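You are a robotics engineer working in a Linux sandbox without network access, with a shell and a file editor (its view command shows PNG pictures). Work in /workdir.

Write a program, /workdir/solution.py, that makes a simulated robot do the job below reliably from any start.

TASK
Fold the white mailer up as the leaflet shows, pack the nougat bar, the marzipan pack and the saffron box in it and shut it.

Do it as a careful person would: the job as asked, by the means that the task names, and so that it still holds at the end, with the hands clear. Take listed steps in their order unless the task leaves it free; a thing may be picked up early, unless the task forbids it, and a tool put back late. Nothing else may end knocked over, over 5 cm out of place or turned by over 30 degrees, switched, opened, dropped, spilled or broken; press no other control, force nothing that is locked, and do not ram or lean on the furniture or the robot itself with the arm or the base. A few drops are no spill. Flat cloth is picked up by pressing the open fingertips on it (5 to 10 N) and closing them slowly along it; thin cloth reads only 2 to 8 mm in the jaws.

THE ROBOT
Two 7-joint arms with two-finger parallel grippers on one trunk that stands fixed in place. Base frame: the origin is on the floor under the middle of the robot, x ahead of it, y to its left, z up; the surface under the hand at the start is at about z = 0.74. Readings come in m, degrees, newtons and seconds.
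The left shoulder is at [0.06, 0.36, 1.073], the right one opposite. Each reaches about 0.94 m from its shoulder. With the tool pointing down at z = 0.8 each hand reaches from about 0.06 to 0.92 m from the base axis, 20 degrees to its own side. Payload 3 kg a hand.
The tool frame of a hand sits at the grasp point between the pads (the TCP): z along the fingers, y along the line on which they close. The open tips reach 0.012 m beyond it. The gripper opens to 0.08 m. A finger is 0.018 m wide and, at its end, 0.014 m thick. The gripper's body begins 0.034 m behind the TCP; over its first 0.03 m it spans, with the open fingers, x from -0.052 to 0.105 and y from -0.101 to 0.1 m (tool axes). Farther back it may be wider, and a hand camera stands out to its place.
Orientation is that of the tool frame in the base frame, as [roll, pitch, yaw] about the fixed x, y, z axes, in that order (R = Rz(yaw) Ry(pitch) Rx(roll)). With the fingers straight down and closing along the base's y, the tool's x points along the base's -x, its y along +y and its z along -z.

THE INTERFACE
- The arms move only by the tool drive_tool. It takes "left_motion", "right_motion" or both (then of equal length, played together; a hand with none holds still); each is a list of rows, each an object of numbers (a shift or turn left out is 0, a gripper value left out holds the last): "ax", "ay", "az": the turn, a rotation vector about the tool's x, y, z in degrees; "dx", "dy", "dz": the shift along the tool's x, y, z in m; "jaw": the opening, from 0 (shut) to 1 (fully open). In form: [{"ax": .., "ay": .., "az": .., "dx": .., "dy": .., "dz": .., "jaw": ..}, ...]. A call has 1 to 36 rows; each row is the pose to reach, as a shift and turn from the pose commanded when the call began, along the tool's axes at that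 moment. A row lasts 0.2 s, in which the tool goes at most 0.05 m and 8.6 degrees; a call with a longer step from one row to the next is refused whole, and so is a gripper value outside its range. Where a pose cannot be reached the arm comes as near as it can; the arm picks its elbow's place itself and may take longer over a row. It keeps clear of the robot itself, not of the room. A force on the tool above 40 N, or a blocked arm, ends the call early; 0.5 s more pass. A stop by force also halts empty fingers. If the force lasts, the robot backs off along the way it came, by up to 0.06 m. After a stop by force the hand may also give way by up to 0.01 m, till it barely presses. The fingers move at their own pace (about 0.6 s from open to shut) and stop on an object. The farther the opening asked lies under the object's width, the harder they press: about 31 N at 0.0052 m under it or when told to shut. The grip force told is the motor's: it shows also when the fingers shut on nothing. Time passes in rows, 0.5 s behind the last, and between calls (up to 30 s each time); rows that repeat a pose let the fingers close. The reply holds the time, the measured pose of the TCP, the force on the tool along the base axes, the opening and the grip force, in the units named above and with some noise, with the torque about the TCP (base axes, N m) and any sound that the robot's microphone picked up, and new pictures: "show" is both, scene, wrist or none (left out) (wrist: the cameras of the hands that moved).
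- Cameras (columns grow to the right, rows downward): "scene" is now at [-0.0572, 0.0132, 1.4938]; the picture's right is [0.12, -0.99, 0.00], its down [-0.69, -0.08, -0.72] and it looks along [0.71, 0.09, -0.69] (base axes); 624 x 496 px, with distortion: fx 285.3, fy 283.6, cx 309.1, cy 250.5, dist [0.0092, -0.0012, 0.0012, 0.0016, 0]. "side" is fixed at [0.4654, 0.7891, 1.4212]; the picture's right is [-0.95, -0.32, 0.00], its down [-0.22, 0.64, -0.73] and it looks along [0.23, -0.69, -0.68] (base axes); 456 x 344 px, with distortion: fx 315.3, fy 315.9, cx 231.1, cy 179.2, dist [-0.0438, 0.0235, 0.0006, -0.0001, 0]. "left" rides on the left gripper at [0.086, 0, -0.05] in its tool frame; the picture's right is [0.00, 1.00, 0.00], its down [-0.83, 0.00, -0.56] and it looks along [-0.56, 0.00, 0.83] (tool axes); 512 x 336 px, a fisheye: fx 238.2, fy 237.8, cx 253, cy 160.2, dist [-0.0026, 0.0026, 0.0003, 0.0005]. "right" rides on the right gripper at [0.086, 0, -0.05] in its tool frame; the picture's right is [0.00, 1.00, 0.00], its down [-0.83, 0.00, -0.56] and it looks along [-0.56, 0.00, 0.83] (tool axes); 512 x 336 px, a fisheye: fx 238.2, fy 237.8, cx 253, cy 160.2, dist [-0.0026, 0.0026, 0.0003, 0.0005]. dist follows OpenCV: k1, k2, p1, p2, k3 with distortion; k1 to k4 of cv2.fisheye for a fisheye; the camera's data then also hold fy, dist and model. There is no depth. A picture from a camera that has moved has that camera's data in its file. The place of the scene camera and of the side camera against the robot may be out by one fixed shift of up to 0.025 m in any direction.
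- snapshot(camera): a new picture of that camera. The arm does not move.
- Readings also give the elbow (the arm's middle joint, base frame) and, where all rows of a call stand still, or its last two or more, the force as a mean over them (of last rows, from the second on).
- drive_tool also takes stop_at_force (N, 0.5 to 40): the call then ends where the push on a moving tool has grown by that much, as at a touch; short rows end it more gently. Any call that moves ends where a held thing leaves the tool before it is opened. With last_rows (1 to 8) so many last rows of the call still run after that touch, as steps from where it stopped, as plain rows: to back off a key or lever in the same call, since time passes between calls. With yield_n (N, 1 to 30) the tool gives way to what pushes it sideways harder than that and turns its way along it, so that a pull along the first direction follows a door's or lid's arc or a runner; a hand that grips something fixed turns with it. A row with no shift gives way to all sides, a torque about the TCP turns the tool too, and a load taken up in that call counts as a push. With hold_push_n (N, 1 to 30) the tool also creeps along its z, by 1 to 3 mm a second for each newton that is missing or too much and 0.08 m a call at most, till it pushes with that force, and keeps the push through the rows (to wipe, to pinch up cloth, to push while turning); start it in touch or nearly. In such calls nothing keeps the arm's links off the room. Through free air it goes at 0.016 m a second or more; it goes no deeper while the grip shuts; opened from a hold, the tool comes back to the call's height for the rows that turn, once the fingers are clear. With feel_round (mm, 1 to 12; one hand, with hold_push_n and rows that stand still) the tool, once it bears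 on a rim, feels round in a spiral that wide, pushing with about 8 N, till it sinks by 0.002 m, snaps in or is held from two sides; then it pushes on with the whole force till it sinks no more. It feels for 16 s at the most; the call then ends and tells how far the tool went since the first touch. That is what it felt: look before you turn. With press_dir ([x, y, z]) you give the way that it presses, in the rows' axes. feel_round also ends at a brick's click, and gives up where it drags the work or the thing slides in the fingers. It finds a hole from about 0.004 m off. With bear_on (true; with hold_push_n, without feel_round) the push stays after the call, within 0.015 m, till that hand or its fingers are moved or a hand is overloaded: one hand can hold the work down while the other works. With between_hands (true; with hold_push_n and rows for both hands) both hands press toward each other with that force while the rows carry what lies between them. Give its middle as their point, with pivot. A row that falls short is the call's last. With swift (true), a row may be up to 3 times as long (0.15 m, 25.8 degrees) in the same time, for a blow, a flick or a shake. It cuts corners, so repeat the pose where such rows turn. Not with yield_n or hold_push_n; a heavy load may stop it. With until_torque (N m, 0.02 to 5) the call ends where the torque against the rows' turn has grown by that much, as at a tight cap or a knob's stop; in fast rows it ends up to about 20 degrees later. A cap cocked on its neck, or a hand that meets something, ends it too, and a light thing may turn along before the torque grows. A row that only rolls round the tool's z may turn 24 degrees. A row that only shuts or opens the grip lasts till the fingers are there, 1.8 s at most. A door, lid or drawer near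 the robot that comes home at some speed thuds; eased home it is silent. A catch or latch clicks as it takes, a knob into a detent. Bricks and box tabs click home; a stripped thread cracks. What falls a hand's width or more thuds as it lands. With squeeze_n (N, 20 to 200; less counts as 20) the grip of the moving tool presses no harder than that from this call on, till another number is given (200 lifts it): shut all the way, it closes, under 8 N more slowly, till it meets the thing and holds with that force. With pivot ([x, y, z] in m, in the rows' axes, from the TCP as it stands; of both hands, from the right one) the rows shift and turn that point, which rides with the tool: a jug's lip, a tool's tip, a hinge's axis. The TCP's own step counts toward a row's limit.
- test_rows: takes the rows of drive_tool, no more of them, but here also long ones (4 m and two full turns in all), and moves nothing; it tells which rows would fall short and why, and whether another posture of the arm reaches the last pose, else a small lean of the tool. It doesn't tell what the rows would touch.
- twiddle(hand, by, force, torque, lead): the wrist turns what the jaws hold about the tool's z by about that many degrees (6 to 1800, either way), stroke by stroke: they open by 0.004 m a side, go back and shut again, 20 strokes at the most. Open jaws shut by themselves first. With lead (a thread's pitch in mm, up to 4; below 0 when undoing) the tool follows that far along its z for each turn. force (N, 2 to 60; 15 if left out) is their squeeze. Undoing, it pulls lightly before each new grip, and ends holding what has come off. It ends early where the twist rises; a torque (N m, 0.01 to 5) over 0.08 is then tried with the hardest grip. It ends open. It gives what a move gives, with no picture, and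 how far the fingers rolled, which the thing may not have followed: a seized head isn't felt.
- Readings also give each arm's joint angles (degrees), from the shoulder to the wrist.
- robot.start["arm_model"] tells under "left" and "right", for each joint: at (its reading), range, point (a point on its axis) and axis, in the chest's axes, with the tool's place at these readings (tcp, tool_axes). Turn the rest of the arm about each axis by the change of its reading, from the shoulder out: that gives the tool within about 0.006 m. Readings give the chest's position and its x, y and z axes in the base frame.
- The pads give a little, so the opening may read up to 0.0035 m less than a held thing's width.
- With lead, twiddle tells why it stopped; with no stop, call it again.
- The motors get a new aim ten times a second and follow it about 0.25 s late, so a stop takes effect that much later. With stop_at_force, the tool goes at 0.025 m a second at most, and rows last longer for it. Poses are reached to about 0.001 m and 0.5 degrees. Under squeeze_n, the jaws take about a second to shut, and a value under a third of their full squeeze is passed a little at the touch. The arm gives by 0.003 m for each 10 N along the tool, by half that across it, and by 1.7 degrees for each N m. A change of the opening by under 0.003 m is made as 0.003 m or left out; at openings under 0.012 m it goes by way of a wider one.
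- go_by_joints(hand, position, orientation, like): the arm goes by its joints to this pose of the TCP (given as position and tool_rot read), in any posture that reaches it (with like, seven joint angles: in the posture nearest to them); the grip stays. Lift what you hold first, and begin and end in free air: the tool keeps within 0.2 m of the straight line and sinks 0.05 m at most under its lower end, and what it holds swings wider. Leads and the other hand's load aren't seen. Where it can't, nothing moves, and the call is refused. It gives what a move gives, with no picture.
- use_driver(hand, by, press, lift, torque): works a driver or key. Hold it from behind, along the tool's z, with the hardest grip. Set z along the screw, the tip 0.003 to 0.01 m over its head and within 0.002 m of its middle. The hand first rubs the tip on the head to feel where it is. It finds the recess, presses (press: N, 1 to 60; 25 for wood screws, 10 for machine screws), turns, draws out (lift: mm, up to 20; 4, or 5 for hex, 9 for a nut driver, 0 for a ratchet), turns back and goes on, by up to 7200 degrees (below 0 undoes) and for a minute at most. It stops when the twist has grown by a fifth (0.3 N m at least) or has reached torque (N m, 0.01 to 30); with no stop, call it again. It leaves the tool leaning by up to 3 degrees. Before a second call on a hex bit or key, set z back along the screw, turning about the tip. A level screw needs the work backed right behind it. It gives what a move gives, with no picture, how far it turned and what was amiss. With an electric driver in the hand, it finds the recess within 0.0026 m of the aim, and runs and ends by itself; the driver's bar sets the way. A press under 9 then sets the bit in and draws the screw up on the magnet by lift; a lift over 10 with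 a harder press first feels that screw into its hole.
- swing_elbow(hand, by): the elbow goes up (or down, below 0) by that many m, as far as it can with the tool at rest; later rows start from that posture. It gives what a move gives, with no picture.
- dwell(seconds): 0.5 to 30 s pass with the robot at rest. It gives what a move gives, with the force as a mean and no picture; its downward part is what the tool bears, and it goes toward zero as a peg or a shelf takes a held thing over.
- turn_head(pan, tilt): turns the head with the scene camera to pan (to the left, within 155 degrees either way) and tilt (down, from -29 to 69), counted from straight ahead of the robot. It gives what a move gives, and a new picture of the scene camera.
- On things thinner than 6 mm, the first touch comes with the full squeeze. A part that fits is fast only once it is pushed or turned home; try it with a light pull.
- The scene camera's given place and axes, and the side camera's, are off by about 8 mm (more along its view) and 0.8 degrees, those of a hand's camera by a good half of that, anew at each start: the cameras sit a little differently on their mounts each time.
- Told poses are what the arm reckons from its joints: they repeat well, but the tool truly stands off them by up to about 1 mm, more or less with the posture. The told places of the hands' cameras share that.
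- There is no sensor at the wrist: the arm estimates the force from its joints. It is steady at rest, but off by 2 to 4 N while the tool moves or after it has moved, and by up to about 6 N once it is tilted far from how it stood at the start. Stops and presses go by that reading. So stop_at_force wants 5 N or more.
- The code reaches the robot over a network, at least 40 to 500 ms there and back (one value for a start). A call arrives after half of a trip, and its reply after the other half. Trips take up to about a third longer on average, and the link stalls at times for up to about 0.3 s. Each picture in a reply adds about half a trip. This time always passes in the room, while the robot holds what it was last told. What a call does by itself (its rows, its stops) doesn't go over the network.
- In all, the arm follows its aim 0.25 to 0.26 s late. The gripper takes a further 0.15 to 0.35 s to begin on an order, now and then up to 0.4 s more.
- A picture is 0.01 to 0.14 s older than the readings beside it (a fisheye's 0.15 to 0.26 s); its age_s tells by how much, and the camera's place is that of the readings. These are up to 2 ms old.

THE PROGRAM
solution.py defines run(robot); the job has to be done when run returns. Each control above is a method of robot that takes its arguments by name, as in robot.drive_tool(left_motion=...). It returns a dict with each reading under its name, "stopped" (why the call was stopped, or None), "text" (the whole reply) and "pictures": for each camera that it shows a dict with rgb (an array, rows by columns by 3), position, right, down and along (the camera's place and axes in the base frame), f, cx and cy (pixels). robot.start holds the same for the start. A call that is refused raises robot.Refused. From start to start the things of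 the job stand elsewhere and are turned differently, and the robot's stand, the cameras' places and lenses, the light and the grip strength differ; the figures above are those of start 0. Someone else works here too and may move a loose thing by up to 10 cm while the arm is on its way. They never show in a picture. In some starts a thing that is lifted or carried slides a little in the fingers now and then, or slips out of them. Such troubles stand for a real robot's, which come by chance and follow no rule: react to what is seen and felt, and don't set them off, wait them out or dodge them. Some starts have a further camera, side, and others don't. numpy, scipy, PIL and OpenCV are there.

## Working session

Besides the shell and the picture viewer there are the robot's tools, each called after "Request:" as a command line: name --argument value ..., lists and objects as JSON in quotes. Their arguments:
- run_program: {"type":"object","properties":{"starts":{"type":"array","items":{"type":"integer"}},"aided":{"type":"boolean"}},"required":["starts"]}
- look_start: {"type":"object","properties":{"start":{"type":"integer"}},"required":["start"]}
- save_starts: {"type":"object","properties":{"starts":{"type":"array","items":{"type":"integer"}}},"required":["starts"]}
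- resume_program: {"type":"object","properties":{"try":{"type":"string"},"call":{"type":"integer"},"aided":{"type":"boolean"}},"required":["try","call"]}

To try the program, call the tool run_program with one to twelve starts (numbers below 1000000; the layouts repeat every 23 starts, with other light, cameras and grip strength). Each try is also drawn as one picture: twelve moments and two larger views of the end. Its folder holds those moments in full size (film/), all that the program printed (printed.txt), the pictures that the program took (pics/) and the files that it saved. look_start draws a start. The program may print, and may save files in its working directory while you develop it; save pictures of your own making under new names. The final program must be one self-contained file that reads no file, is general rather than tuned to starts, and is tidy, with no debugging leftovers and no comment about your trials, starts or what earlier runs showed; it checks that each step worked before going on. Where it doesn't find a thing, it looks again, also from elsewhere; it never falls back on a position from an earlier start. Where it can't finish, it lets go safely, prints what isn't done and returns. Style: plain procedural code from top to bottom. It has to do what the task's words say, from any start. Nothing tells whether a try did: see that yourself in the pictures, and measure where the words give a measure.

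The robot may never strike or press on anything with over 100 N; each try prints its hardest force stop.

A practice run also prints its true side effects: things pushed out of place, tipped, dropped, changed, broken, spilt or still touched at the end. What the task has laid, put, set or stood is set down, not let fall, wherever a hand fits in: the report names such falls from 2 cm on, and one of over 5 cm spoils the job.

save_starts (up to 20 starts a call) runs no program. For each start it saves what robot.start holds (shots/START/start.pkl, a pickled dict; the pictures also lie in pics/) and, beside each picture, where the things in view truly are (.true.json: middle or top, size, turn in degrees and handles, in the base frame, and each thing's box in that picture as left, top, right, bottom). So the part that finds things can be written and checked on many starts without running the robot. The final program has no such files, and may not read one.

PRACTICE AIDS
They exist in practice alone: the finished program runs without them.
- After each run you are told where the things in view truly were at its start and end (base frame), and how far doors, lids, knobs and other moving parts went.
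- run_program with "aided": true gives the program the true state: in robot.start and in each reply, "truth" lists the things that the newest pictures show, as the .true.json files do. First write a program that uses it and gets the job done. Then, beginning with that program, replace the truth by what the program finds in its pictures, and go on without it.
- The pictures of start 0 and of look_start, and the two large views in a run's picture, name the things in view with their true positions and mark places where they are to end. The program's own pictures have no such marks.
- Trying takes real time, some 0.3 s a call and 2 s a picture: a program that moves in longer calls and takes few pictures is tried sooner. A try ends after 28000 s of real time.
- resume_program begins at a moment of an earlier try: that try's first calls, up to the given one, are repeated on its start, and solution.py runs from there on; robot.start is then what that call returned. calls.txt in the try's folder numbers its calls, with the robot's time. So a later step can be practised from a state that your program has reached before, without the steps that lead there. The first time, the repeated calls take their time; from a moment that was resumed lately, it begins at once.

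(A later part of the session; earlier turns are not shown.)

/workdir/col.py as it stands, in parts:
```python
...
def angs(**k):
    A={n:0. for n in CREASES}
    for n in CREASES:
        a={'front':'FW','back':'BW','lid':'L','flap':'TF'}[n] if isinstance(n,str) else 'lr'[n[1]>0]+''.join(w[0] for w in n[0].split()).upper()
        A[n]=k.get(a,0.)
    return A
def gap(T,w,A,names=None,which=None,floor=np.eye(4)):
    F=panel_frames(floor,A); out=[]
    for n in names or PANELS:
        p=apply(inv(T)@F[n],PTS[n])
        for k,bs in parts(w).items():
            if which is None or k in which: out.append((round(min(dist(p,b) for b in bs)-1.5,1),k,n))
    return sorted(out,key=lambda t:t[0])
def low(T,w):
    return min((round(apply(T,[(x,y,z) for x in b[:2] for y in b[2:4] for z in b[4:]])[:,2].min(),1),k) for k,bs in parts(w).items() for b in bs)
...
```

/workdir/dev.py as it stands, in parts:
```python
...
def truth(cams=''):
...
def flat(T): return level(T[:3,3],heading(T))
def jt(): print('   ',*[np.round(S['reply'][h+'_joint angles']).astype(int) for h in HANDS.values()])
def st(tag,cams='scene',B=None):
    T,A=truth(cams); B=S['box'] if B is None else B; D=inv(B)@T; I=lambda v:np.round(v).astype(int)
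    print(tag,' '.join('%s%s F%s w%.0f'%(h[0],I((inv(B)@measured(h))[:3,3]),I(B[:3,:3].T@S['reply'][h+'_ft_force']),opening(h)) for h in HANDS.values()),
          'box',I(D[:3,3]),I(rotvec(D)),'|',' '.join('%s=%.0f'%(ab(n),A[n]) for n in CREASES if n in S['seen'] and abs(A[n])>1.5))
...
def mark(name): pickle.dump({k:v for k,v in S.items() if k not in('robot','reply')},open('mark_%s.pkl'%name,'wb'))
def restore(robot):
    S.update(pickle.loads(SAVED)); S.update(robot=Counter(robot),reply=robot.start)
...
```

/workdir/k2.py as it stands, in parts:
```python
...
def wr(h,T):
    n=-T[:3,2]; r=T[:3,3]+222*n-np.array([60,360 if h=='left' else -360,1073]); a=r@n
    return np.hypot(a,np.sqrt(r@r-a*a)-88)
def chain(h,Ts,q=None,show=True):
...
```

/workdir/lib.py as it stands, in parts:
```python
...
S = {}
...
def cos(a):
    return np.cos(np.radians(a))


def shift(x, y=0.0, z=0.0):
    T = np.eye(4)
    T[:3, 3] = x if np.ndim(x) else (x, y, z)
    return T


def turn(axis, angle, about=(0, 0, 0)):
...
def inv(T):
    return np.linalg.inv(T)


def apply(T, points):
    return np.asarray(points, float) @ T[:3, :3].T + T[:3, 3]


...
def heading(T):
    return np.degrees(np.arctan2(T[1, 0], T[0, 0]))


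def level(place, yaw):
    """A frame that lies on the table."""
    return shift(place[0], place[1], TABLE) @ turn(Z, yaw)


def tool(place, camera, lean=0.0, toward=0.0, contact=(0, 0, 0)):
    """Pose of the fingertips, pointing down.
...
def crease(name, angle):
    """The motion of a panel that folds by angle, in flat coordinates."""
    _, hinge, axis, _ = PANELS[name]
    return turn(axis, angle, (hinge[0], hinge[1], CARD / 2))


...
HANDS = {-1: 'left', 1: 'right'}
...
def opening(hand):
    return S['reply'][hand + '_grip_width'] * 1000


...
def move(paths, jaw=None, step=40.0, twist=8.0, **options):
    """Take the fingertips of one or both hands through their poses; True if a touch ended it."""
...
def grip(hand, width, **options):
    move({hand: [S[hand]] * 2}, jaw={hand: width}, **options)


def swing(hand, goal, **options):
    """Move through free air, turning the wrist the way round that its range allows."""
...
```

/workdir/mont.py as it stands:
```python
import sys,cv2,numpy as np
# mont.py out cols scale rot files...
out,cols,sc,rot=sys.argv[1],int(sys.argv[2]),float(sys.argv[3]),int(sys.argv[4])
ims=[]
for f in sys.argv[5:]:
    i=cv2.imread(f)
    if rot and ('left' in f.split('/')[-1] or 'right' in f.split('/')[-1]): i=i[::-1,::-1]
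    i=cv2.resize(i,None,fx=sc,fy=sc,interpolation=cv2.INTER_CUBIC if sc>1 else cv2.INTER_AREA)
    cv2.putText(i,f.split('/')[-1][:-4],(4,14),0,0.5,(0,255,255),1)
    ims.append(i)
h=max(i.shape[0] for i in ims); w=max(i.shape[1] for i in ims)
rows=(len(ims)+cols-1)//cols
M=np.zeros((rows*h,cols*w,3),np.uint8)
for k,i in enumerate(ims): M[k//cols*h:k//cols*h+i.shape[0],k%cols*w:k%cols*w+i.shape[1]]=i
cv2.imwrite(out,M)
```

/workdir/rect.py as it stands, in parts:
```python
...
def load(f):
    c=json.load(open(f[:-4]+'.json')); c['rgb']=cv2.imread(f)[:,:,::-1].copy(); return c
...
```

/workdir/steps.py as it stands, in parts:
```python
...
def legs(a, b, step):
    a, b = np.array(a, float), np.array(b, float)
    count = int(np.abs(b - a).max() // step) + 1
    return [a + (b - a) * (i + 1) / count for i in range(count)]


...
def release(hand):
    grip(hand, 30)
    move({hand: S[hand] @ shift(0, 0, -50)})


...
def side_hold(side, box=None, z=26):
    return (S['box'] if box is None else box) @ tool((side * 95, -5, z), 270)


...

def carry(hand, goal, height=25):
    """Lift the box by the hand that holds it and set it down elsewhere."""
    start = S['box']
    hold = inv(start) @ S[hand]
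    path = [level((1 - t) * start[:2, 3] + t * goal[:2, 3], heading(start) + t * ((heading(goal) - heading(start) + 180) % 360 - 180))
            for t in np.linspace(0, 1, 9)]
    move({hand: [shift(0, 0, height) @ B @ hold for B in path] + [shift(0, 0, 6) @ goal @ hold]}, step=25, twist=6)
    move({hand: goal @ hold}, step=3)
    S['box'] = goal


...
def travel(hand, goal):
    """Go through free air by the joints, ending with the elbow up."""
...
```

View /workdir/m.png

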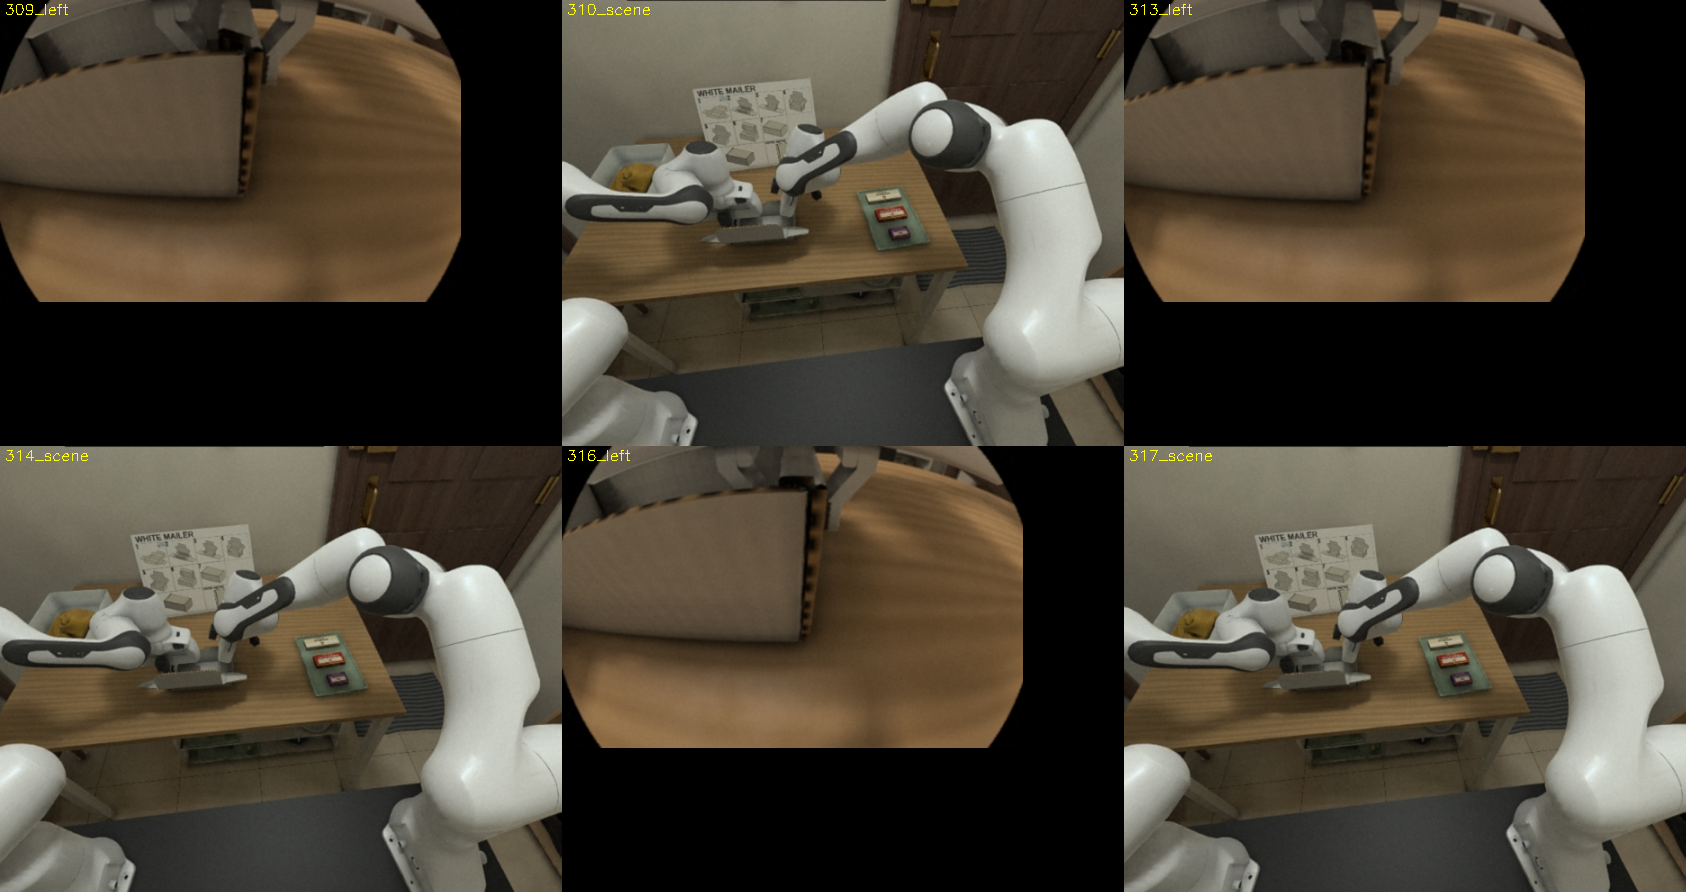

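```bash
cd /workdir
cat >> steps.py <<'EOF'


def fold_wing(side):
    hand = HANDS[-side]
    grasp = shift(112 * side, 190, 1.5) @ tool((0, 0, 0), 40 * side - 90, 90, 90 - 50 * side)

    def held(lid, wing):
        return S['box'] @ crease('back', 89) @ crease('lid', lid) @ crease(('wing', side), wing) @ grasp

    swing(hand, shift(0, 0, 50) @ held(-34, 0) @ shift(0, 0, -70), jaw={hand: 80}); jt()
    move({hand: [held(-34, 0) @ shift(0, 0, -60), held(-34, 0)]}, step=15); st('at wing', hand + ' scene'); jt()
    grip(hand, 0, squeeze_n=40); st('pinched', hand + ' scene')
    stages = [(-34, 0), (-45, 45), (-75, 100), (-54, 48)]
    for a, b in zip(stages, stages[1:]):
        move({hand: [held(*k) for k in legs(a, b, 5)]}, step=15, twist=5); st(str(b), hand + ' scene'); jt()
    release(hand); st('free', hand + ' scene')
EOF
cat > t.py <<'EOF'
def run(robot):
    restore(robot)
    move({'left':side_hold(1,z=30)},jaw={'left':30}); move({'left':[side_hold(1,z=90),S['box']@tool((230,0,170),290,30,0)]})
    fold_wing(1); mark('wing1')
    move({'left':S['box']@tool((200,20,190),280,20,0)})
    move({'left':[side_hold(1,z=100),side_hold(1,z=26)]},jaw={'left':30},step=20); grip('left',0,squeeze_n=200); jt()
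    release('right'); move({'right':S['box']@tool((-230,-20,170),230,30,180)}); jt()
    fold_wing(-1); mark('wings')
EOF
./mk t.py 065 clicked; cat > k3.py <<'EOF'
from col import *
import k2
B=level((580,150),90); A=angs(FW=89,BW=89,L=-54,TF=54,lFE=90,lBE=90,lO=90,lT=90,lI=90,rFE=90,rBE=90,rO=90,rT=90,rI=90)
for side in(1,-1):
    grasp = shift(112 * side, 190, 1.5) @ tool((0, 0, 0), 40 * side - 90, 90, 90 - 50 * side)
    held=lambda l,w:crease('back', 89) @ crease('lid', l) @ crease(('wing', side), w) @ grasp
    P=[]
    for l,w,a in((-34,0,-54),(-34,0,-34),(-45,45,-45),(-75,100,-75),(-54,48,-54)):
        A['lid']=a; A['wing',side]=w; T=held(l,w); P.append(B@T)
        print(T[:3,3],low(T,80),gap(T,80 if a!=l else 3,A)[:3],'wrist',apply(T,(0,0,-222)))
    k2.chain(HANDS[-side],[B@tool((side*230,0,170),270+20*side,30,90-90*side),P[0]@shift(0,0,-60)]+P,q=k2.chain(HANDS[-side],[tool((580,150+side*200,950),180-side*100)],show=False)[0])
EOF
python3 k3.py
```

```text
065_start2 call 275
[112.   95.8 123. ] (68.7, 'cam') [(7.3, 'tip', ('wing', 1)), (9.2, 'finger', ('wing', 1)), (12.1, 'body', ('wing', 1))] wrist [282.1 177.7 239.9]
[112.   95.8 123. ] (68.7, 'cam') [(-0.0, 'tip', ('wing', 1)), (2.0, 'finger', ('wing', 1)), (8.9, 'body', ('wing', 1))] wrist [282.1 177.7 239.9]
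[104.7  93.2 127.4] (98.1, 'tip') [(-0.0, 'tip', ('wing', 1)), (2.0, 'finger', ('wing', 1)), (8.9, 'body', ('wing', 1))] wrist [224.9 112.3 313. ]
[ 82.7 116.2 108.5] (95.5, 'tip') [(-11.9, 'block', 'flap'), (-0.0, 'tip', ('wing', 1)), (0.3, 'body', 'flap')] wrist [ 53.1 214.2 305.5]
[103.7 101.5 121.9] (91.8, 'tip') [(-0.0, 'tip', ('wing', 1)), (2.0, 'finger', ('wing', 1)), (8.9, 'body', ('wing', 1))] wrist [217.5 145.9 307.2]
left [ -37   13   27  128   32   50 -193] err 0.0 reach 451 wrist [0.5 0.5 1.1] cam az 17
left [ -26   -2   14  157   88   56 -193] err 0.0 reach 261 wrist [0.4 0.4 1.1] cam az 56
left [ -11    7    8  153   99   52 -199] err 0.0 reach 281 wrist [0.4 0.4 1.1] cam az 56
left [  -4    7    1  153   99   52 -198] err 0.0 reach 281 wrist [0.4 0.4 1.1] cam az 56
left [  -2    3    9  149   64   35 -198] err 0.0 reach 321 wrist [0.4 0.3 1.1] cam az 28
left [ 101   23  -79  163  -21   -9 -136] err 0.0 reach 267 wrist [0.3 0.3 1. ] cam az -7
left [ -86   47   72  155  -58   13 -117] err 0.0 reach 291 wrist [0.4 0.4 1. ] cam az 26
[-112.    95.8  123. ] (68.7, 'cam') [(7.3, 'tip', ('wing', -1)), (9.2, 'finger', ('wing', -1)), (12.1, 'body', ('wing', -1))] wrist [-282.1  177.7  239.9]
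[-112.    95.8  123. ] (68.7, 'cam') [(-0.0, 'tip', ('wing', -1)), (2.0, 'finger', ('wing', -1)), (8.9, 'body', ('wing', -1))] wrist [-282.1  177.7  239.9]
[-104.7   93.2  127.4] (98.1, 'tip') [(-0.0, 'tip', ('wing', -1)), (2.0, 'finger', ('wing', -1)), (8.9, 'body', ('wing', -1))] wrist [-224.9  112.3  313. ]
[-82.7 116.2 108.5] (95.5, 'tip') [(-11.9, 'block', 'flap'), (-0.0, 'tip', ('wing', -1)), (0.3, 'body', 'flap')] wrist [-53.1 214.2 305.5]
[-103.7  101.5  121.9] (91.8, 'tip') [(-0.0, 'tip', ('wing', -1)), (2.0, 'finger', ('wing', -1)), (8.9, 'body', ('wing', -1))] wrist [-217.5  145.9  307.2]
right [   6   17   18  125   42   34 -172] err 0.0 reach 460 wrist [ 0.5 -0.2  1.1] cam az -17
right [  55    9  -17  142  136   35 -197] err 0.0 reach 325 wrist [ 0.4 -0.1  1.1] cam az -56
right [  89   27  -48  135  140   45 -184] err 0.0 reach 380 wrist [ 0.4 -0.1  1. ] cam az -56
right [  97   32  -56  136  141   49 -180] err 0.0 reach 380 wrist [ 0.4 -0.1  1. ] cam az -56
right [  74   23  -31  127   85   29 -178] err 0.0 reach 419 wrist [ 0.4 -0.   1.1] cam az -28
right [  93   30  -42  126  -16   22 -114] err 0.0 reach 464 wrist [0.3 0.  1. ] cam az 7
right [  -2   29   47  138   23   -8 -142] err 0.0 reach 403 wrist [ 0.3 -0.1  1. ] cam az -26
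```

```bash
cd /workdir && cat top.py; cat lay.py; python3 - <<'EOF'
import json,glob
for s in range(23):
    T={}
    for f in glob.glob('shots/%d/pics/*.true.json'%s):
        d=json.load(open(f)); d=d if isinstance(d,list) else d.get('things',d)
        for t in d: T[t['name']]=t
    if s==0: print([k for k in T if 'mailer ' not in k]); print(T['goods tray']); print(T['nougat bar'])
    print(s,*['%s %s %s'%(k[:5],T[k].get('centre',T[k].get('top'))[:2],T[k].get('turn',T[k].get('yaw'))) for k in('goods tray',) if k in T])
EOF
```

```text
from rect import *
ims=[]
for s in range(23):
    c=load(f'shots/{s}/pics/000_scene.png')
    us=np.arange(-0.9,0.7,0.005);vs=np.arange(1.25,0.15,-0.005)
    im=rectify(c,(0,0),-90,us,vs,0.74)[:,:,::-1].copy()
    for y in np.arange(-0.6,0.81,0.2):
        x=int(round((-y+0.9)/0.005));cv2.line(im,(x,0),(x,2000),(255,0,0) if abs(y)>.01 else (0,0,255),1)
    for v in np.arange(0.2,1.21,0.2):
        x=int(round((1.25-v)/0.005));cv2.line(im,(0,x),(2000,x),(255,0,0) if abs(v-.4)>.01 else (0,0,255),1)
    cv2.putText(im,str(s),(4,14),0,0.5,(0,255,255))
    ims.append(im)
ims.append(ims[0]*0)
cv2.imwrite('m.png',np.vstack([np.hstack(ims[i*4:i*4+4]) for i in range(6)]))
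import json,glob,numpy as np
def layout(s):
    T={}
    for f in glob.glob(f'/workdir/shots/{s}/pics/*.true.json'):
        for t in json.load(open(f))['things']: T[t['name']]=t
    return T
if __name__=='__main__':
  for s in range(23):
    T=layout(s); m=T['white mailer']; g=T.get('goods tray') or dict(T.get('marzipan pack') or dict(centre=[9,9,9],yaw=0),size=[0.17,0.27])
    y=np.radians(m['yaw']); R=np.array([[np.cos(y),-np.sin(y)],[np.sin(y),np.cos(y)]]); c=np.array(m['centre'][:2])
    y=np.radians(g['yaw']); G=np.array([[np.cos(y),-np.sin(y)],[np.sin(y),np.cos(y)]]); gc=np.array(g['centre'][:2])
    d=[]
    for u in(-50,50):
        p=c+R@[u/1000,-0.1235]; q=np.abs(G.T@(p-gc))-np.array(g['size'][:2])/2; d.append(np.linalg.norm(np.maximum(q,0))*1000)
    print(s,c,m['yaw'],'FW edge',np.round(c+R@[0,-0.1235],2),'tray',gc,g['yaw'],'gap',np.round(d),[n for n in T if 'mailer' not in n and n not in('goods tray','nougat bar','saffron box','marzipan pack')])
['white mailer', 'nougat bar', 'marzipan pack', 'saffron box', 'goods tray']
{'name': 'goods tray', 'centre': [0.63, -0.172, 0.746], 'size': [0.17, 0.27, 0.012], 'yaw': -27.0, 'tilt': 0, 'foot_top_z': [0.74, 0.752], 'box': [11, 122, 115, 234]}
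{'name': 'nougat bar', 'centre': [0.668, -0.096, 0.754], 'size': [0.12, 0.045, 0.017], 'yaw': -27.0, 'tilt': 0, 'foot_top_z': [0.746, 0.763], 'box': [74, 178, 101, 228]}
0 goods [0.63, -0.172] -27.0
1 goods [0.57, -0.229] -86.0
2 goods [0.588, -0.269] -85.0
3 goods [0.577, -0.092] 44.0
4 goods [0.57, -0.244] -105.0
5
6 goods [0.664, -0.198] -156.0
7 goods [0.68, -0.18] -98.0
8
9 goods [0.601, -0.248] -153.0
10 goods [0.785, -0.16] -40.0
11 goods [0.615, -0.331] 138.0
12
13
14 goods [0.466, -0.114] -10.0
15 goods [0.606, -0.126] -121.0
16 goods [0.554, -0.278] 59.0
17 goods [0.649, -0.14] -103.0
18 goods [0.593, -0.225] -78.0
19
20 goods [0.552, -0.336] -159.0
21 goods [0.476, -0.148] 49.0
22 goods [0.652, -0.106] -104.0
```

```bash
cd /workdir && python3 top.py && python3 lay.py | cut -c1-110
```

```text
0 [0.637 0.217] -9.0 FW edge [0.62 0.1 ] tray [ 0.63  -0.172] -27.0 gap [125. 113.] []
1 [0.532 0.142] -85.0 FW edge [0.41 0.13] tray [ 0.57  -0.229] -86.0 gap [336. 236.] []
2 [0.589 0.194] -89.0 FW edge [0.47 0.19] tray [ 0.588 -0.269] -85.0 gap [435. 335.] []
3 [0.572 0.283] -124.0 FW edge [0.47 0.35] tray [ 0.577 -0.092] 44.0 gap [333. 267.] []
4 [0.636 0.171] -25.0 FW edge [0.58 0.06] tray [ 0.57  -0.244] -105.0 gap [220. 203.] []
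5 [0.532 0.056] -58.0 FW edge [ 0.43 -0.01] tray [ 0.666 -0.316] -122.0 gap [284. 187.] []
6 [0.555 0.249] -98.0 FW edge [0.43 0.27] tray [ 0.664 -0.198] -156.0 gap [426. 341.] []
7 [0.663 0.187] -13.0 FW edge [0.64 0.07] tray [ 0.68 -0.18] -98.0 gap [157. 149.] []
8 [0.541 0.176] 0.0 FW edge [0.54 0.05] tray [ 0.648 -0.098] 1.0 gap [72. 16.] []
9 [0.608 0.164] 40.0 FW edge [0.69 0.07] tray [ 0.601 -0.248] -153.0 gap [131. 220.] []
10 [0.677 0.221] -47.0 FW edge [0.59 0.14] tray [ 0.785 -0.16 ] -40.0 gap [307. 208.] []
11 [ 0.582 -0.038] 39.0 FW edge [ 0.66 -0.13] tray [ 0.615 -0.331] 138.0 gap [21. 91.] []
12 [0.618 0.204] -2.0 FW edge [0.61 0.08] tray [ 0.588 -0.116] 110.0 gap [110.  72.] []
13 [0.683 0.226] 11.0 FW edge [0.71 0.1 ] tray [ 0.725 -0.231] -151.0 gap [184. 187.] []
14 [0.574 0.238] 25.0 FW edge [0.63 0.13] tray [ 0.466 -0.114] -10.0 gap [101. 174.] []
15 [0.531 0.216] -63.0 FW edge [0.42 0.16] tray [ 0.606 -0.126] -121.0 gap [232. 134.] []
16 [0.499 0.045] -124.0 FW edge [0.4  0.11] tray [ 0.554 -0.278] 59.0 gap [297. 237.] []
17 [0.501 0.309] -67.0 FW edge [0.39 0.26] tray [ 0.649 -0.14 ] -103.0 gap [374. 274.] []
18 [0.581 0.266] -57.0 FW edge [0.48 0.2 ] tray [ 0.593 -0.225] -78.0 gap [400. 307.] []
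19 [0.616 0.035] 9.0 FW edge [ 0.64 -0.09] tray [ 0.699 -0.362] 9.0 gap [147. 147.] []
20 [0.598 0.124] -61.0 FW edge [0.49 0.06] tray [ 0.552 -0.336] -159.0 gap [310. 211.] []
21 [0.521 0.239] -86.0 FW edge [0.4  0.23] tray [ 0.476 -0.148] 49.0 gap [278. 178.] []
22 [0.562 0.257] -79.0 FW edge [0.44 0.23] tray [ 0.652 -0.106] -104.0 gap [295. 198.] []
```

View /workdir/m.png

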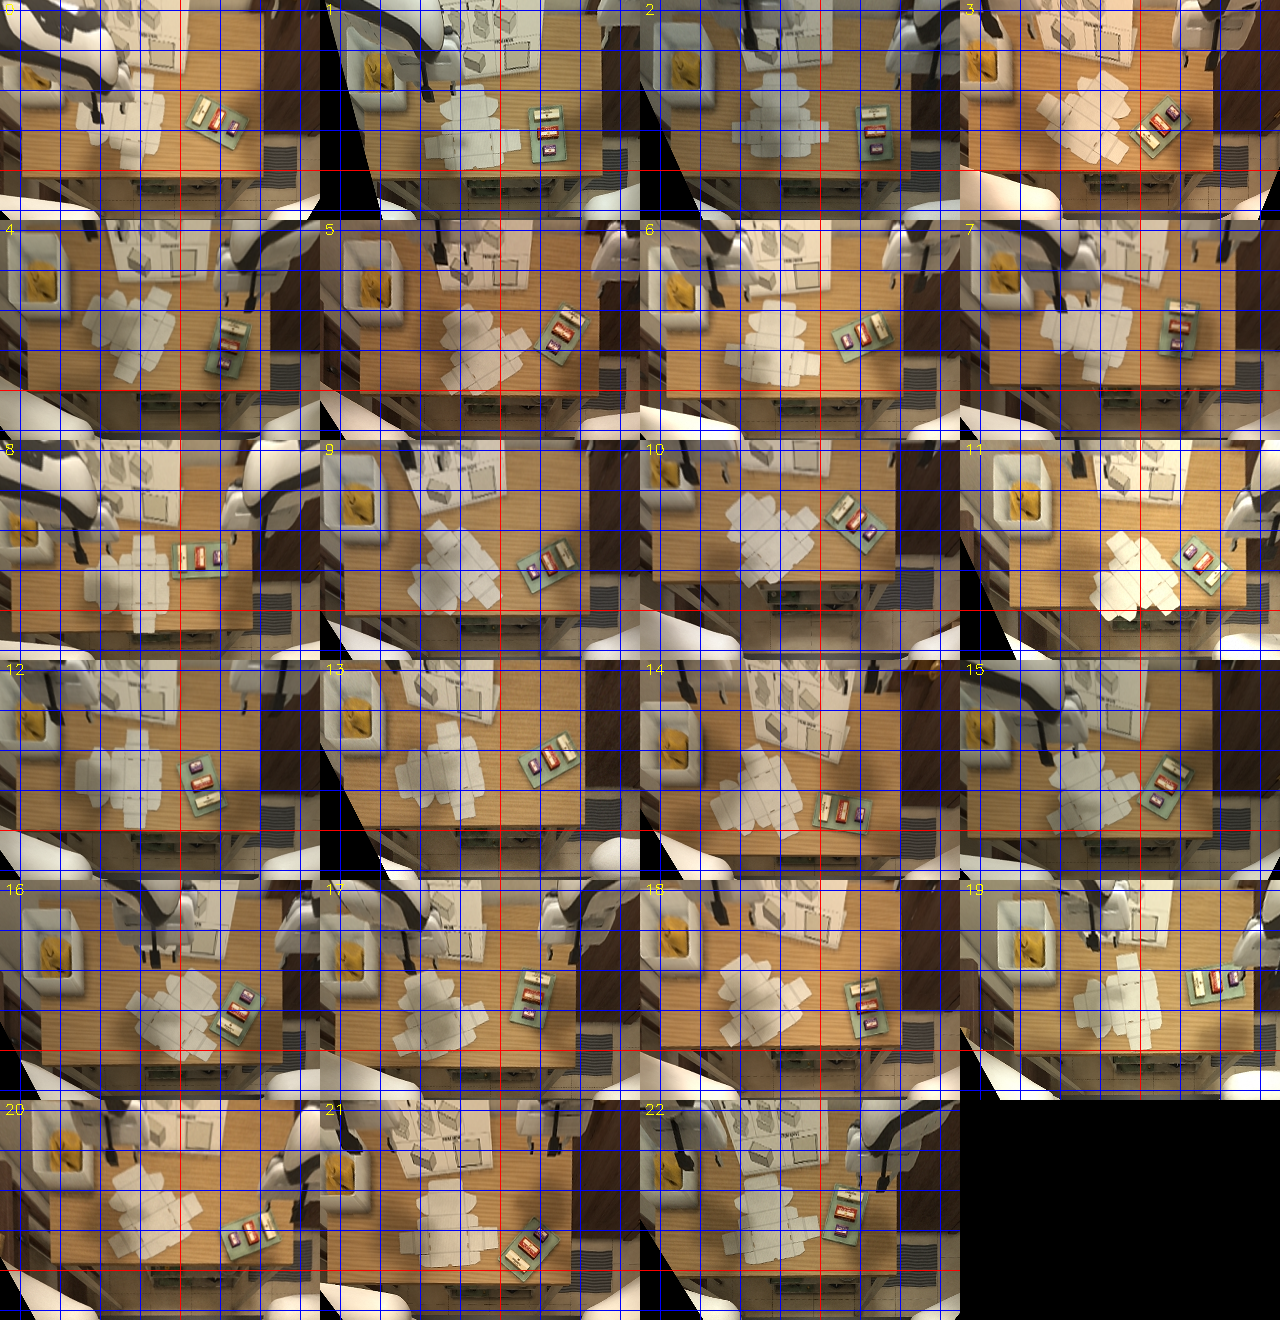

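```bash
cd /workdir && cat >> steps.py <<'EOF'


def astride_wing(side, lid, out=0, width=48, skew=25, rise=38, behind=0):
    """One finger lies behind the lid, the other holds the wing square to it."""
    hand = (shift(side * (88.5 + out), 198, width * cos(skew) - behind) @ turn(Y, side * skew)
            @ tool((0, 0, 0), side * rise - 90, 90, 90 - side * (90 - rise)))
    return S['box'] @ crease('back', 89) @ crease('lid', lid) @ hand @ shift(0, -np.sign(hand[2, 1]) * width / 2, -9 * np.tan(np.radians(rise)))
EOF
cat > k3.py <<'EOF'
from col import *
import k2,ik
S['box']=np.eye(4); A=angs(FW=89,BW=89,L=-54,TF=54,lFE=90,lBE=90,lO=90,lT=90,lI=90,rFE=90,rBE=90,rO=90,rT=90,rI=90)
def wingp(side,l,w,b=40): return crease('back', 89) @ crease('lid', l) @ crease(('wing', side), w) @ shift(112 * side, 190, 1.5) @ tool((0, 0, 0), b * side - 90, 90, 90 - (90-b) * side)
if __name__=='__main__':
  for side in(1,-1):
    for l,w,kw in((-35,48,dict(out=50,skew=10,behind=8)),(-35,90,dict(skew=20,behind=4)),(0,90,{}),(25,90,{}),(46,90,dict(width=38))):
        A['lid']=l; A['wing',side]=w; T=astride_wing(side,l,**kw)
        if side>0: print(l,T[:3,3],low(T,kw.get('width',48)),gap(T,kw.get('width',48),A)[:5],'wrist',apply(T,(0,0,-222)))
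  for x,y,yaw in((480,100,-90),(500,180,-90),(500,180,-70),(610,120,-90),(610,120,-75)):
    B=level((x,y),yaw); print(x,y,yaw)
    for side in(1,-1):
        h=HANDS[side]; q=k2.chain(h,[tool((x,y-side*200,950),180+side*30)],show=False)[0]; out=[]
        for T in[wingp(side,-34,0)@shift(0,0,-60),wingp(side,-45,45),wingp(side,-60,100),astride_wing(side,-35,out=50,skew=10),astride_wing(side,0),astride_wing(side,46)]:
            q,e=k2.chain(h,[B@T],q,False); out.append('%.0f/%.0f[%d %d %d]'%(e,k2.wr(h,B@T),*q[4:]))
        print('  ',h,*out)
EOF
python3 k3.py
```

```text
-35 [139.8  93.3 140. ] (72.9, 'cam') [(12.4, 'tip', ('wing', 1)), (29.5, 'finger', ('wing', 1)), (42.7, 'tip', 'lid'), (52.5, 'tip', 'flap'), (56.4, 'finger', 'lid')] wrist [312.1 198.3 232.7]
-35 [ 85.5  91.7 141.2] (64.7, 'cam') [(0.1, 'tip', ('wing', 1)), (4.3, 'tip', 'lid'), (10.7, 'finger', 'lid'), (10.9, 'finger', ('wing', 1)), (15.0, 'tip', 'flap')] wrist [249.9 220.5 216.6]
0 [ 83.4  41.1 147.6] (92.1, 'cam') [(0.5, 'tip', 'lid'), (0.7, 'tip', ('wing', 1)), (7.8, 'finger', 'lid'), (9.8, 'finger', ('wing', 1)), (12.2, 'finger', 'flap')] wrist [241.9 117.4 283. ]
25 [ 83.4   9.2 133.2] (92.7, 'cam') [(0.5, 'tip', 'lid'), (0.7, 'tip', ('wing', 1)), (7.8, 'finger', 'lid'), (9.8, 'finger', ('wing', 1)), (12.2, 'finger', 'flap')] wrist [241.9  21.2 288.2]
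46 [ 85.5  -7.5 114.8] (69.3, 'body') [(0.3, 'tip', ('wing', 1)), (0.5, 'tip', 'lid'), (7.8, 'finger', 'lid'), (8.1, 'finger', ('wing', 1)), (13.0, 'finger', 'flap')] wrist [244.  -51.9 263.7]
480 100 -90
   right 0/550[58 73 -93] 0/496[55 39 -45] 0/613[7 65 36] 0/551[58 78 -99] 0/494[62 59 -132] 0/368[118 37 -197]
   left 0/547[47 85 -102] 0/446[49 47 -60] 0/519[0 54 25] 0/545[45 89 -108] 0/456[50 69 -143] 0/292[96 40 -208]
500 180 -90
   right 0/589[57 68 -86] 0/551[52 39 -36] 0/678[9 76 41] 0/591[59 74 -93] 0/546[62 57 -126] 0/433[118 33 -190]
   left 0/584[42 91 -103] 0/467[44 52 -64] 0/516[-2 53 18] 0/581[39 96 -108] 0/482[43 74 -145] 0/311[82 44 -207]
500 180 -70
   right 0/717[43 98 -74] 0/635[42 58 -42] 0/720[4 91 26] 0/716[46 103 -81] 0/640[48 77 -125] 0/482[79 30 -187]
   left 0/473[53 78 -104] 0/386[57 40 -60] 0/481[0 51 33] 0/472[52 83 -111] 0/392[58 63 -144] 15/244[113 36 -209]
610 120 -90
   right 0/681[47 81 -77] 0/623[45 50 -35] 13/733[1 94 36] 91/681[58 110 -58] 170/622[60 110 -72] 361/484[56 119 -63]
   left 0/678[42 96 -88] 0/575[42 57 -53] 0/637[2 67 18] 0/676[41 101 -95] 0/586[44 78 -134] 0/417[76 36 -196]
610 120 -75
   right 52/775[13 94 -68] 0/686[28 64 -35] 36/761[0 95 23] 47/773[9 107 -71] 141/693[44 110 -99] 273/529[52 117 -91]
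   left 0/589[51 80 -92] 0/513[50 45 -49] 0/610[5 64 29] 0/588[50 85 -99] 0/516[55 66 -134] 0/368[104 36 -201]
```

```bash
cd /workdir && python3 - <<'EOF'
s=open('steps.py').read()
i=s.index('def fold_wing(side):')
s=s[:i]+'''def wing_hold(side, lid, wing):
    return (S['box'] @ crease('back', 89) @ crease('lid', lid) @ crease(('wing', side), wing)
            @ shift(112 * side, 190, 1.5) @ tool((0, 0, 0), 40 * side - 90, 90, 90 - 50 * side))


def astride_wing(side, lid, out=0, behind=0, width=46):
    """One finger lies behind the lid, the other holds the wing square to it."""
    follow = -16 + 0.55 * (lid + 16)
    T = (turn(X, 89 + follow - (89 + lid)) @ turn(Y, side * 25) @ tool((0, 0, 0), side * 38 - 90, 90, 90 - side * 52))
    ahead = np.sign(T[2, 1])
    front, rear = [apply(T, [(x, ahead * k * (width / 2 + y), -z) for x in (-9, 9) for y in (0, 14) for z in (0, 18)])
                   for k in (1, -1)]
    place = (side * (88.5 + out - (side * front[:, 0]).min()), 203 - front[:, 1].mean(), -behind - rear[:, 2].max())
    return S['box'] @ crease('back', 89) @ crease('lid', lid) @ shift(np.array(place)) @ T


def fold_wings():
    def go(*stages, **options):
        for a, b in zip(stages, stages[1:]):
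            steps = legs(a, b, 5)
            move({HANDS[side]: [wing_hold(side, k[0], k[1 + (side > 0)]) for k in steps] for side in HANDS}, step=15, twist=5)
            st(str(b), 'left right scene')

    for side, hand in HANDS.items():
        swing(hand, shift(0, 0, 60) @ wing_hold(side, -34, 0) @ shift(0, 0, -70), jaw={hand: 80})
    move({hand: [wing_hold(side, -34, 0) @ shift(0, 0, -60), wing_hold(side, -34, 0)] for side, hand in HANDS.items()}, step=15)
    st('at wings', 'left right scene'); jt()
    move({hand: [S[hand]] * 2 for hand in HANDS.values()}, jaw={'left': 0, 'right': 0}, squeeze_n=20)
    go((-34, 0, 0), (-34, 0, 100), (-34, 0, 30), (-34, 100, 30), (-10, 48, 48))
    jt()


def tuck_wings():
    for side, hand in HANDS.items():
        release(hand)
        move({hand: astride_wing(side, -10, 75, 6)}, jaw={hand: 46})
        st('ready', hand + ' scene')
        move({hand: [astride_wing(side, -10, 45, 6), astride_wing(side, -10, 25, 4), astride_wing(side, -10, 0, 1)]}, step=6)
        st('astride', hand + ' scene')
    for lids in ((-5, 0, 5, 10, 15), (20, 25, 30), (35, 40, 45)):
        move({hand: [astride_wing(side, lid, -0.5) for lid in lids] for side, hand in HANDS.items()}, step=5)
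        st(str(lids[-1]), 'left right scene'); jt()


GOODS = {'marzipan pack': (-28, 4, 270, 0, 28), 'saffron box': (27, 4, 270, 0, 28), 'nougat bar': (0, -4, 0, 12, 38)}


def pack(name):
    thing = S['things'][name]
    u, v, camera, tilt, z = GOODS[name]
    azimuth = (thing['yaw'] - 135) % 180 + 135
    grasp = tool((thing['centre'][0] * 1000, thing['centre'][1] * 1000, 753.5), azimuth)
    width = thing['size'][1] * 1000
    swing('right', shift(0, 0, 110) @ grasp, jaw={'right': width + 18})
    move({'right': shift(0, 0, 20) @ grasp})
    move({'right': grasp}, step=6)
    grip('right', 0, squeeze_n=20); print(name, width, opening('right'), S['reply']['right_finger_force'])
    move({'right': shift(0, 0, 95) @ grasp}, step=20)
    goal = S['box'] @ shift(u, v, z) @ turn(X, tilt) @ tool((0, 0, 0), camera)
    swing('right', shift(0, 0, 75) @ goal, step=25, twist=6)
    move({'right': goal}, step=8); st('in', 'right scene')
    grip('right', width + 8)
    move({'right': shift(0, 0, 110) @ goal}); st('out', 'right scene')
    print(apply(inv(S['box']), np.array(S['things'][name]['centre']) * 1000), S['things'][name]['yaw'])
'''
s=s.replace("def carry(hand, goal, height=25):","def carry(hand, goal, height=25, way=0):").replace("t * ((heading(goal) - heading(start) + 180) % 360 - 180))","t * ((heading(goal) - heading(start) + 180 - way) % 360 - 180 + way))")
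open('steps.py','w').write(s)
EOF
cat > k3.py <<'EOF'
from col import *
import k2,ik
S['box']=np.eye(4); A=angs(FW=89,BW=89,L=-54,TF=54,lFE=90,lBE=90,lO=90,lT=90,lI=90,rFE=90,rBE=90,rO=90,rT=90,rI=90)
for side in(1,-1):
    for l,w,a in((-10,48,(45,6)),(-10,90,(0,1)),(15,90,()),(30,90,()),(45,90,()),(52,90,())):
        A['lid']=l; A['wing',side]=w; T=astride_wing(side,l,*a)
        if side>0 or l==45: print(l,T[:3,3],low(T,46),gap(T,46,A)[:4],gap(T,46,A,[('top',side)])[0],'wrist',apply(T,(0,0,-222)))
for x,y,yaw in((480,100,-90),(500,180,-90),(610,60,-90)):
    S['box']=level((x,y),yaw); print(x,y,yaw)
    for side in(1,-1):
        h=HANDS[side]; q=k2.chain(h,[tool((x,y-side*200,950),180+side*30)],show=False)[0]; out=[]
        for T in[wing_hold(side,-34,0)@shift(0,0,-60),wing_hold(side,-34,100),wing_hold(side,-10,48),astride_wing(side,-10,75),astride_wing(side,15),astride_wing(side,45)]:
            q,e=k2.chain(h,[T],q,False); out.append('%.0f/%.0f[%d %d %d]'%(e,k2.wr(h,T),*q[4:]))
        print('  ',h,*out)
EOF
python3 k3.py
cat > t.py <<'EOF'
def run(robot):
    restore(robot)
    move({'left':side_hold(1,z=28)},jaw={'left':25}); move({'left':side_hold(1,z=24)},step=1.5); grip('left',0,squeeze_n=200)
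    release('right'); move({'right':shift(0,-150,60)@S['right']}); swing('right',tool((560,-270,950),200))
    carry('left',level((490,120),-90),way=90); st('turned','left scene'); jt(); release('left')
    move({'left':tool((470,330,1000),150)}); jt()
    S['box']=flat(truth('right scene')[0]); mark('turned')
    for name in GOODS: pack(name)
    move({'right':tool((480,-120,980),210)}); mark('packed')
EOF
./mk t.py 065 clicked
```

```text
-10 [128.8  60.5 142.1] (74.4, 'cam') [(9.3, 'tip', ('wing', 1)), (25.1, 'finger', ('wing', 1)), (26.2, 'tip', 'lid'), (40.0, 'finger', 'lid')] (70.3, 'tip', ('top', 1)) wrist [287.3 164.7 257.4]
-10 [ 83.8  55.5 143.1] (75.4, 'cam') [(0.3, 'tip', ('wing', 1)), (1.2, 'tip', 'lid'), (9.2, 'finger', 'lid'), (10.8, 'finger', ('wing', 1))] (65.7, 'tip', ('top', 1)) wrist [242.3 159.7 258.4]
15 [ 83.8  23.5 130.4] (76.0, 'cam') [(0.4, 'tip', ('wing', 1)), (0.5, 'tip', 'lid'), (10.2, 'finger', 'lid'), (10.8, 'finger', ('wing', 1))] (53.1, 'tip', ('top', 1)) wrist [242.3  97.3 267.1]
30 [ 83.8  10.3 117.4] (66.9, 'cam') [(0.4, 'tip', 'lid'), (0.5, 'tip', ('wing', 1)), (11.5, 'finger', 'lid'), (11.5, 'finger', ('wing', 1))] (36.3, 'tip', ('top', 1)) wrist [242.3  63.7 263.4]
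45 [ 83.8   2.2 103.1] (57.4, 'cam') [(0.5, 'tip', 'lid'), (0.7, 'tip', ('wing', 1)), (12.6, 'finger', 'lid'), (12.6, 'finger', ('wing', 1))] (18.4, 'tip', ('top', 1)) wrist [242.3  34.2 255.2]
52 [83.8 -0.2 96.2] (53.1, 'cam') [(0.5, 'tip', ('wing', 1)), (0.7, 'tip', 'lid'), (10.4, 'tip', ('outer', 1)), (10.4, 'tip', ('top', 1))] (10.4, 'tip', ('top', 1)) wrist [242.3  21.5 250.1]
45 [-83.8   2.2 103.1] (57.4, 'cam') [(0.3, 'tip', 'lid'), (0.5, 'tip', ('wing', -1)), (12.6, 'finger', 'lid'), (12.6, 'finger', ('wing', -1))] (18.4, 'tip', ('top', -1)) wrist [-242.3   34.2  255.2]
480 100 -90
   right 0/550[58 73 -93] 0/512[-4 33 53] 0/389[-20 -25 10] 0/515[3 52 -94] 0/477[16 33 -108] 0/426[21 12 -123]
   left 0/547[47 85 -102] 0/400[-22 21 49] 0/309[-47 -22 1] 0/510[1 70 -105] 0/437[19 49 -124] 0/373[34 32 -148]
500 180 -90
   right 0/589[57 68 -86] 0/582[0 42 53] 0/453[-17 -20 14] 0/556[8 51 -93] 0/531[26 34 -109] 0/484[42 17 -132]
   left 0/584[42 91 -103] 0/391[-21 17 39] 0/322[-58 -7 -5] 0/547[4 79 -113] 0/463[26 61 -136] 0/397[46 50 -163]
610 60 -90
   right 0/673[47 84 -81] 0/591[1 38 40] 0/481[-12 -10 -14] 0/637[18 74 -104] 0/587[38 58 -122] 0/529[54 43 -145]
   left 0/671[44 91 -87] 0/535[0 30 32] 0/443[-8 -8 -32] 0/635[16 82 -110] 0/567[35 65 -129] 0/504[51 50 -152]
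065_start2 call 275
```

Request:
resume_program --try "065_start2" --call 275 --aided true

```text
start 2: the program ran to its end; ended at 416 s after 56 calls; force stops 0; side effects: none; picture: runs/066_start2/film.png
truly, at the start (base frame, m): white mailer middle [0.589, 0.194, 0.741], turned -89.0 degrees; nougat bar middle [0.673, -0.262, 0.754], turned -85.0 degrees; white mailer inside top [0.593, 0.194, 0.743], turned -89.0 degrees; marzipan pack middle [0.588, -0.269, 0.755], turned -85.0 degrees; saffron box middle [0.503, -0.277, 0.754], turned -85.0 degrees; goods tray middle [0.588, -0.269, 0.746], turned -85.0 degrees; white mailer front wall middle [0.5, 0.192, 0.741], turned to 0.0 degrees (shut 90.0, open 0.0); white mailer right outer wall middle [0.592, 0.062, 0.741], turned to -0.0 degrees (shut 90.0, open 0.0); white mailer right front ear middle [0.503, 0.072, 0.741], turned to -0.0 degrees (shut 90.0, open 0.0); white mailer back wall middle [0.68, 0.196, 0.741], turned to -0.0 degrees (shut 90.0, open 0.0); white mailer right wall top middle [0.593, 0.026, 0.741], turned to 0.0 degrees (shut 90.0, open 0.0); white mailer right back ear middle [0.681, 0.076, 0.741], turned to 0.0 degrees (shut 90.0, open 0.0); white mailer left outer wall middle [0.587, 0.326, 0.741], turned to -0.0 degrees (shut 90.0, open 0.0); white mailer left front ear middle [0.498, 0.313, 0.741], turned to -0.0 degrees (shut 90.0, open 0.0); white mailer right inner wall middle [0.594, -0.011, 0.741], turned to 0.0 degrees (shut 90.0, open 0.0); white mailer left back ear middle [0.676, 0.316, 0.741], turned to 0.0 degrees (shut 90.0, open 0.0)
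truly, at the end (base frame, m): white mailer middle [0.485, 0.121, 0.741], turned -90.0 degrees; nougat bar middle [0.487, 0.119, 0.769], turned -90.0 degrees; white mailer inside top [0.489, 0.121, 0.743], turned -90.0 degrees; marzipan pack middle [0.489, 0.149, 0.752], turned -180.0 degrees; saffron box middle [0.488, 0.093, 0.751], turned -180.0 degrees; white mailer right lid wing middle [0.589, 0.009, 0.838], turned to 0.2 degrees (shut 90.0, open 0.0); white mailer left lid wing middle [0.588, 0.233, 0.838], turned to -0.2 degrees (shut 90.0, open 0.0); white mailer left wall top middle [0.484, 0.216, 0.809], turned to 82.1 degrees (shut 90.0, open 0.0); white mailer right wall top middle [0.485, 0.026, 0.809], turned to 88.8 degrees (shut 90.0, open 0.0); white mailer right outer wall middle [0.485, 0.022, 0.775], turned to 89.6 degrees (shut 90.0, open 0.0); white mailer left outer wall middle [0.484, 0.219, 0.775], turned to 89.6 degrees (shut 90.0, open 0.0); white mailer right inner wall middle [0.485, 0.029, 0.776], turned to 90.6 degrees (shut 90.0, open 0.0); white mailer left inner wall middle [0.484, 0.212, 0.776], turned to 97.2 degrees (shut 90.0, open 0.0); white mailer right front ear middle [0.453, 0.026, 0.774], turned to 89.5 degrees (shut 90.0, open 0.0); white mailer right back ear middle [0.517, 0.026, 0.774], turned to 89.5 degrees (shut 90.0, open 0.0); white mailer left back ear middle [0.516, 0.216, 0.774], turned to 89.5 degrees (shut 90.0, open 0.0)
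truly, parts that move: white mailer front wall turns from 90 (shut) to 0 (open) degrees: 0 at the start, 0 to 89.4 on the way, 89 at the end; white mailer right outer wall turns from 90 (shut) to 0 (open) degrees: -0 at the start, -0 to 90.3 on the way, 89.6 at the end; white mailer right front ear turns from 90 (shut) to 0 (open) degrees: -0 at the start, -0 to 90 on the way, 89.5 at the end; white mailer back wall turns from 90 (shut) to 0 (open) degrees: -0 at the start, -0 to 89.4 on the way, 89.4 at the end; white mailer right wall top turns from 90 (shut) to 0 (open) degrees: 0 at the start, 0 to 98.2 on the way, 88.8 at the end; white mailer right back ear turns from 90 (shut) to 0 (open) degrees: 0 at the start, 0 to 89.9 on the way, 89.5 at the end; white mailer left outer wall turns from 90 (shut) to 0 (open) degrees: -0 at the start, -0 to 89.6 on the way, 89.6 at the end; white mailer left front ear turns from 90 (shut) to 0 (open) degrees: -0 at the start, -0 to 89.5 on the way, 89.5 at the end
turned l[97 -4 35] F[-4 -3 25] w10 r[390  69 210] F[0 0 0] w30 box [1 2 0] [0 0 0] | FW=89 BW=89 L=-57 lT=82 lI=97 rFE=90 rBE=90 rO=90 rT=90 rI=90
    [-28  64  67 121 -78  58  84] [-18   2  28 134  -1  44  -9]
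    [-96  67 110 143 -60  83  20] [-18   2  28 134  -1  44  -9]
marzipan pack 50.0 49.0 18.6
in l[-212  -21  260] F[-1  1 -1] w30 r[-29   4  29] F[1 0 0] w49 box [0 0 0] [0 0 0] | FW=89 BW=89 L=-57 lFE=90 lBE=90 lO=90 lT=82 lI=97 rBE=90 rT=89 rI=90
out l[-212  -21  260] F[ 1 -1  0] w30 r[-28   3 139] F[-1  0 -1] w58 box [0 0 0] [0 0 0] | FW=89 BW=89 L=-57 TF=53 lBE=90 lO=90 lT=82 lI=97 rT=89 rI=90
[-28.7   3.3  12. ] 180.0
saffron box 42.0 40.7 17.4
in l[-212  -21  260] F[-1 -1 -1] w30 r[27  3 28] F[1 0 0] w41 box [0 0 0] [0 0 0] | FW=89 BW=89 L=-57 lBE=90 lT=82 lI=97 rFE=90 rBE=90 rO=90 rT=89 rI=90
out l[-212  -21  260] F[ 0  0 -1] w30 r[ 27   3 137] F[-1  0  0] w51 box [0 0 0] [0 0 0] | FW=89 BW=89 L=-57 TF=53 lT=82 rFE=90 rBE=90 rO=90 rT=89 rI=90
[26.3  3.1 11. ] -180.0
nougat bar 45.0 43.0 18.4
in l[-212  -21  260] F[-1  2 -1] w30 r[ 0 -4 37] F[0 0 0] w43 box [-3 -3  0] [0 0 0] | FW=89 BW=89 lFE=90 lBE=90 lO=90 lT=82 lI=97 rFE=90 rBE=90 rO=90 rT=89 rI=90
out l[-211  -21  260] F[-1  2 -2] w30 r[  1  -4 148] F[ 1  0 -2] w53 box [-3 -7  0] [0 0 0] | FW=89 BW=89 L=-57 TF=53 lT=82 lI=97 rFE=90 rBE=90 rO=90 rT=89 rI=91
[-0.7 -4.8 29. ] -90.0
```

```bash
cd /workdir && python3 mont.py m.png 2 1.0 1 $(ls runs/066_start2/pics/*.png | tail -4); sed -i "s/'nougat bar': (0, -4, 0, 12, 38)/'nougat bar': (0, 7, 0, 12, 38)/" steps.py
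cat > t.py <<'EOF'
def run(robot):
    restore(robot)
    S['box']=flat(truth('right scene')[0])
    fold_wings(); mark('wings')
    tuck_wings(); mark('tucked')
EOF
./mk t.py 066 packed
```

```text
066_start2 call 331
```

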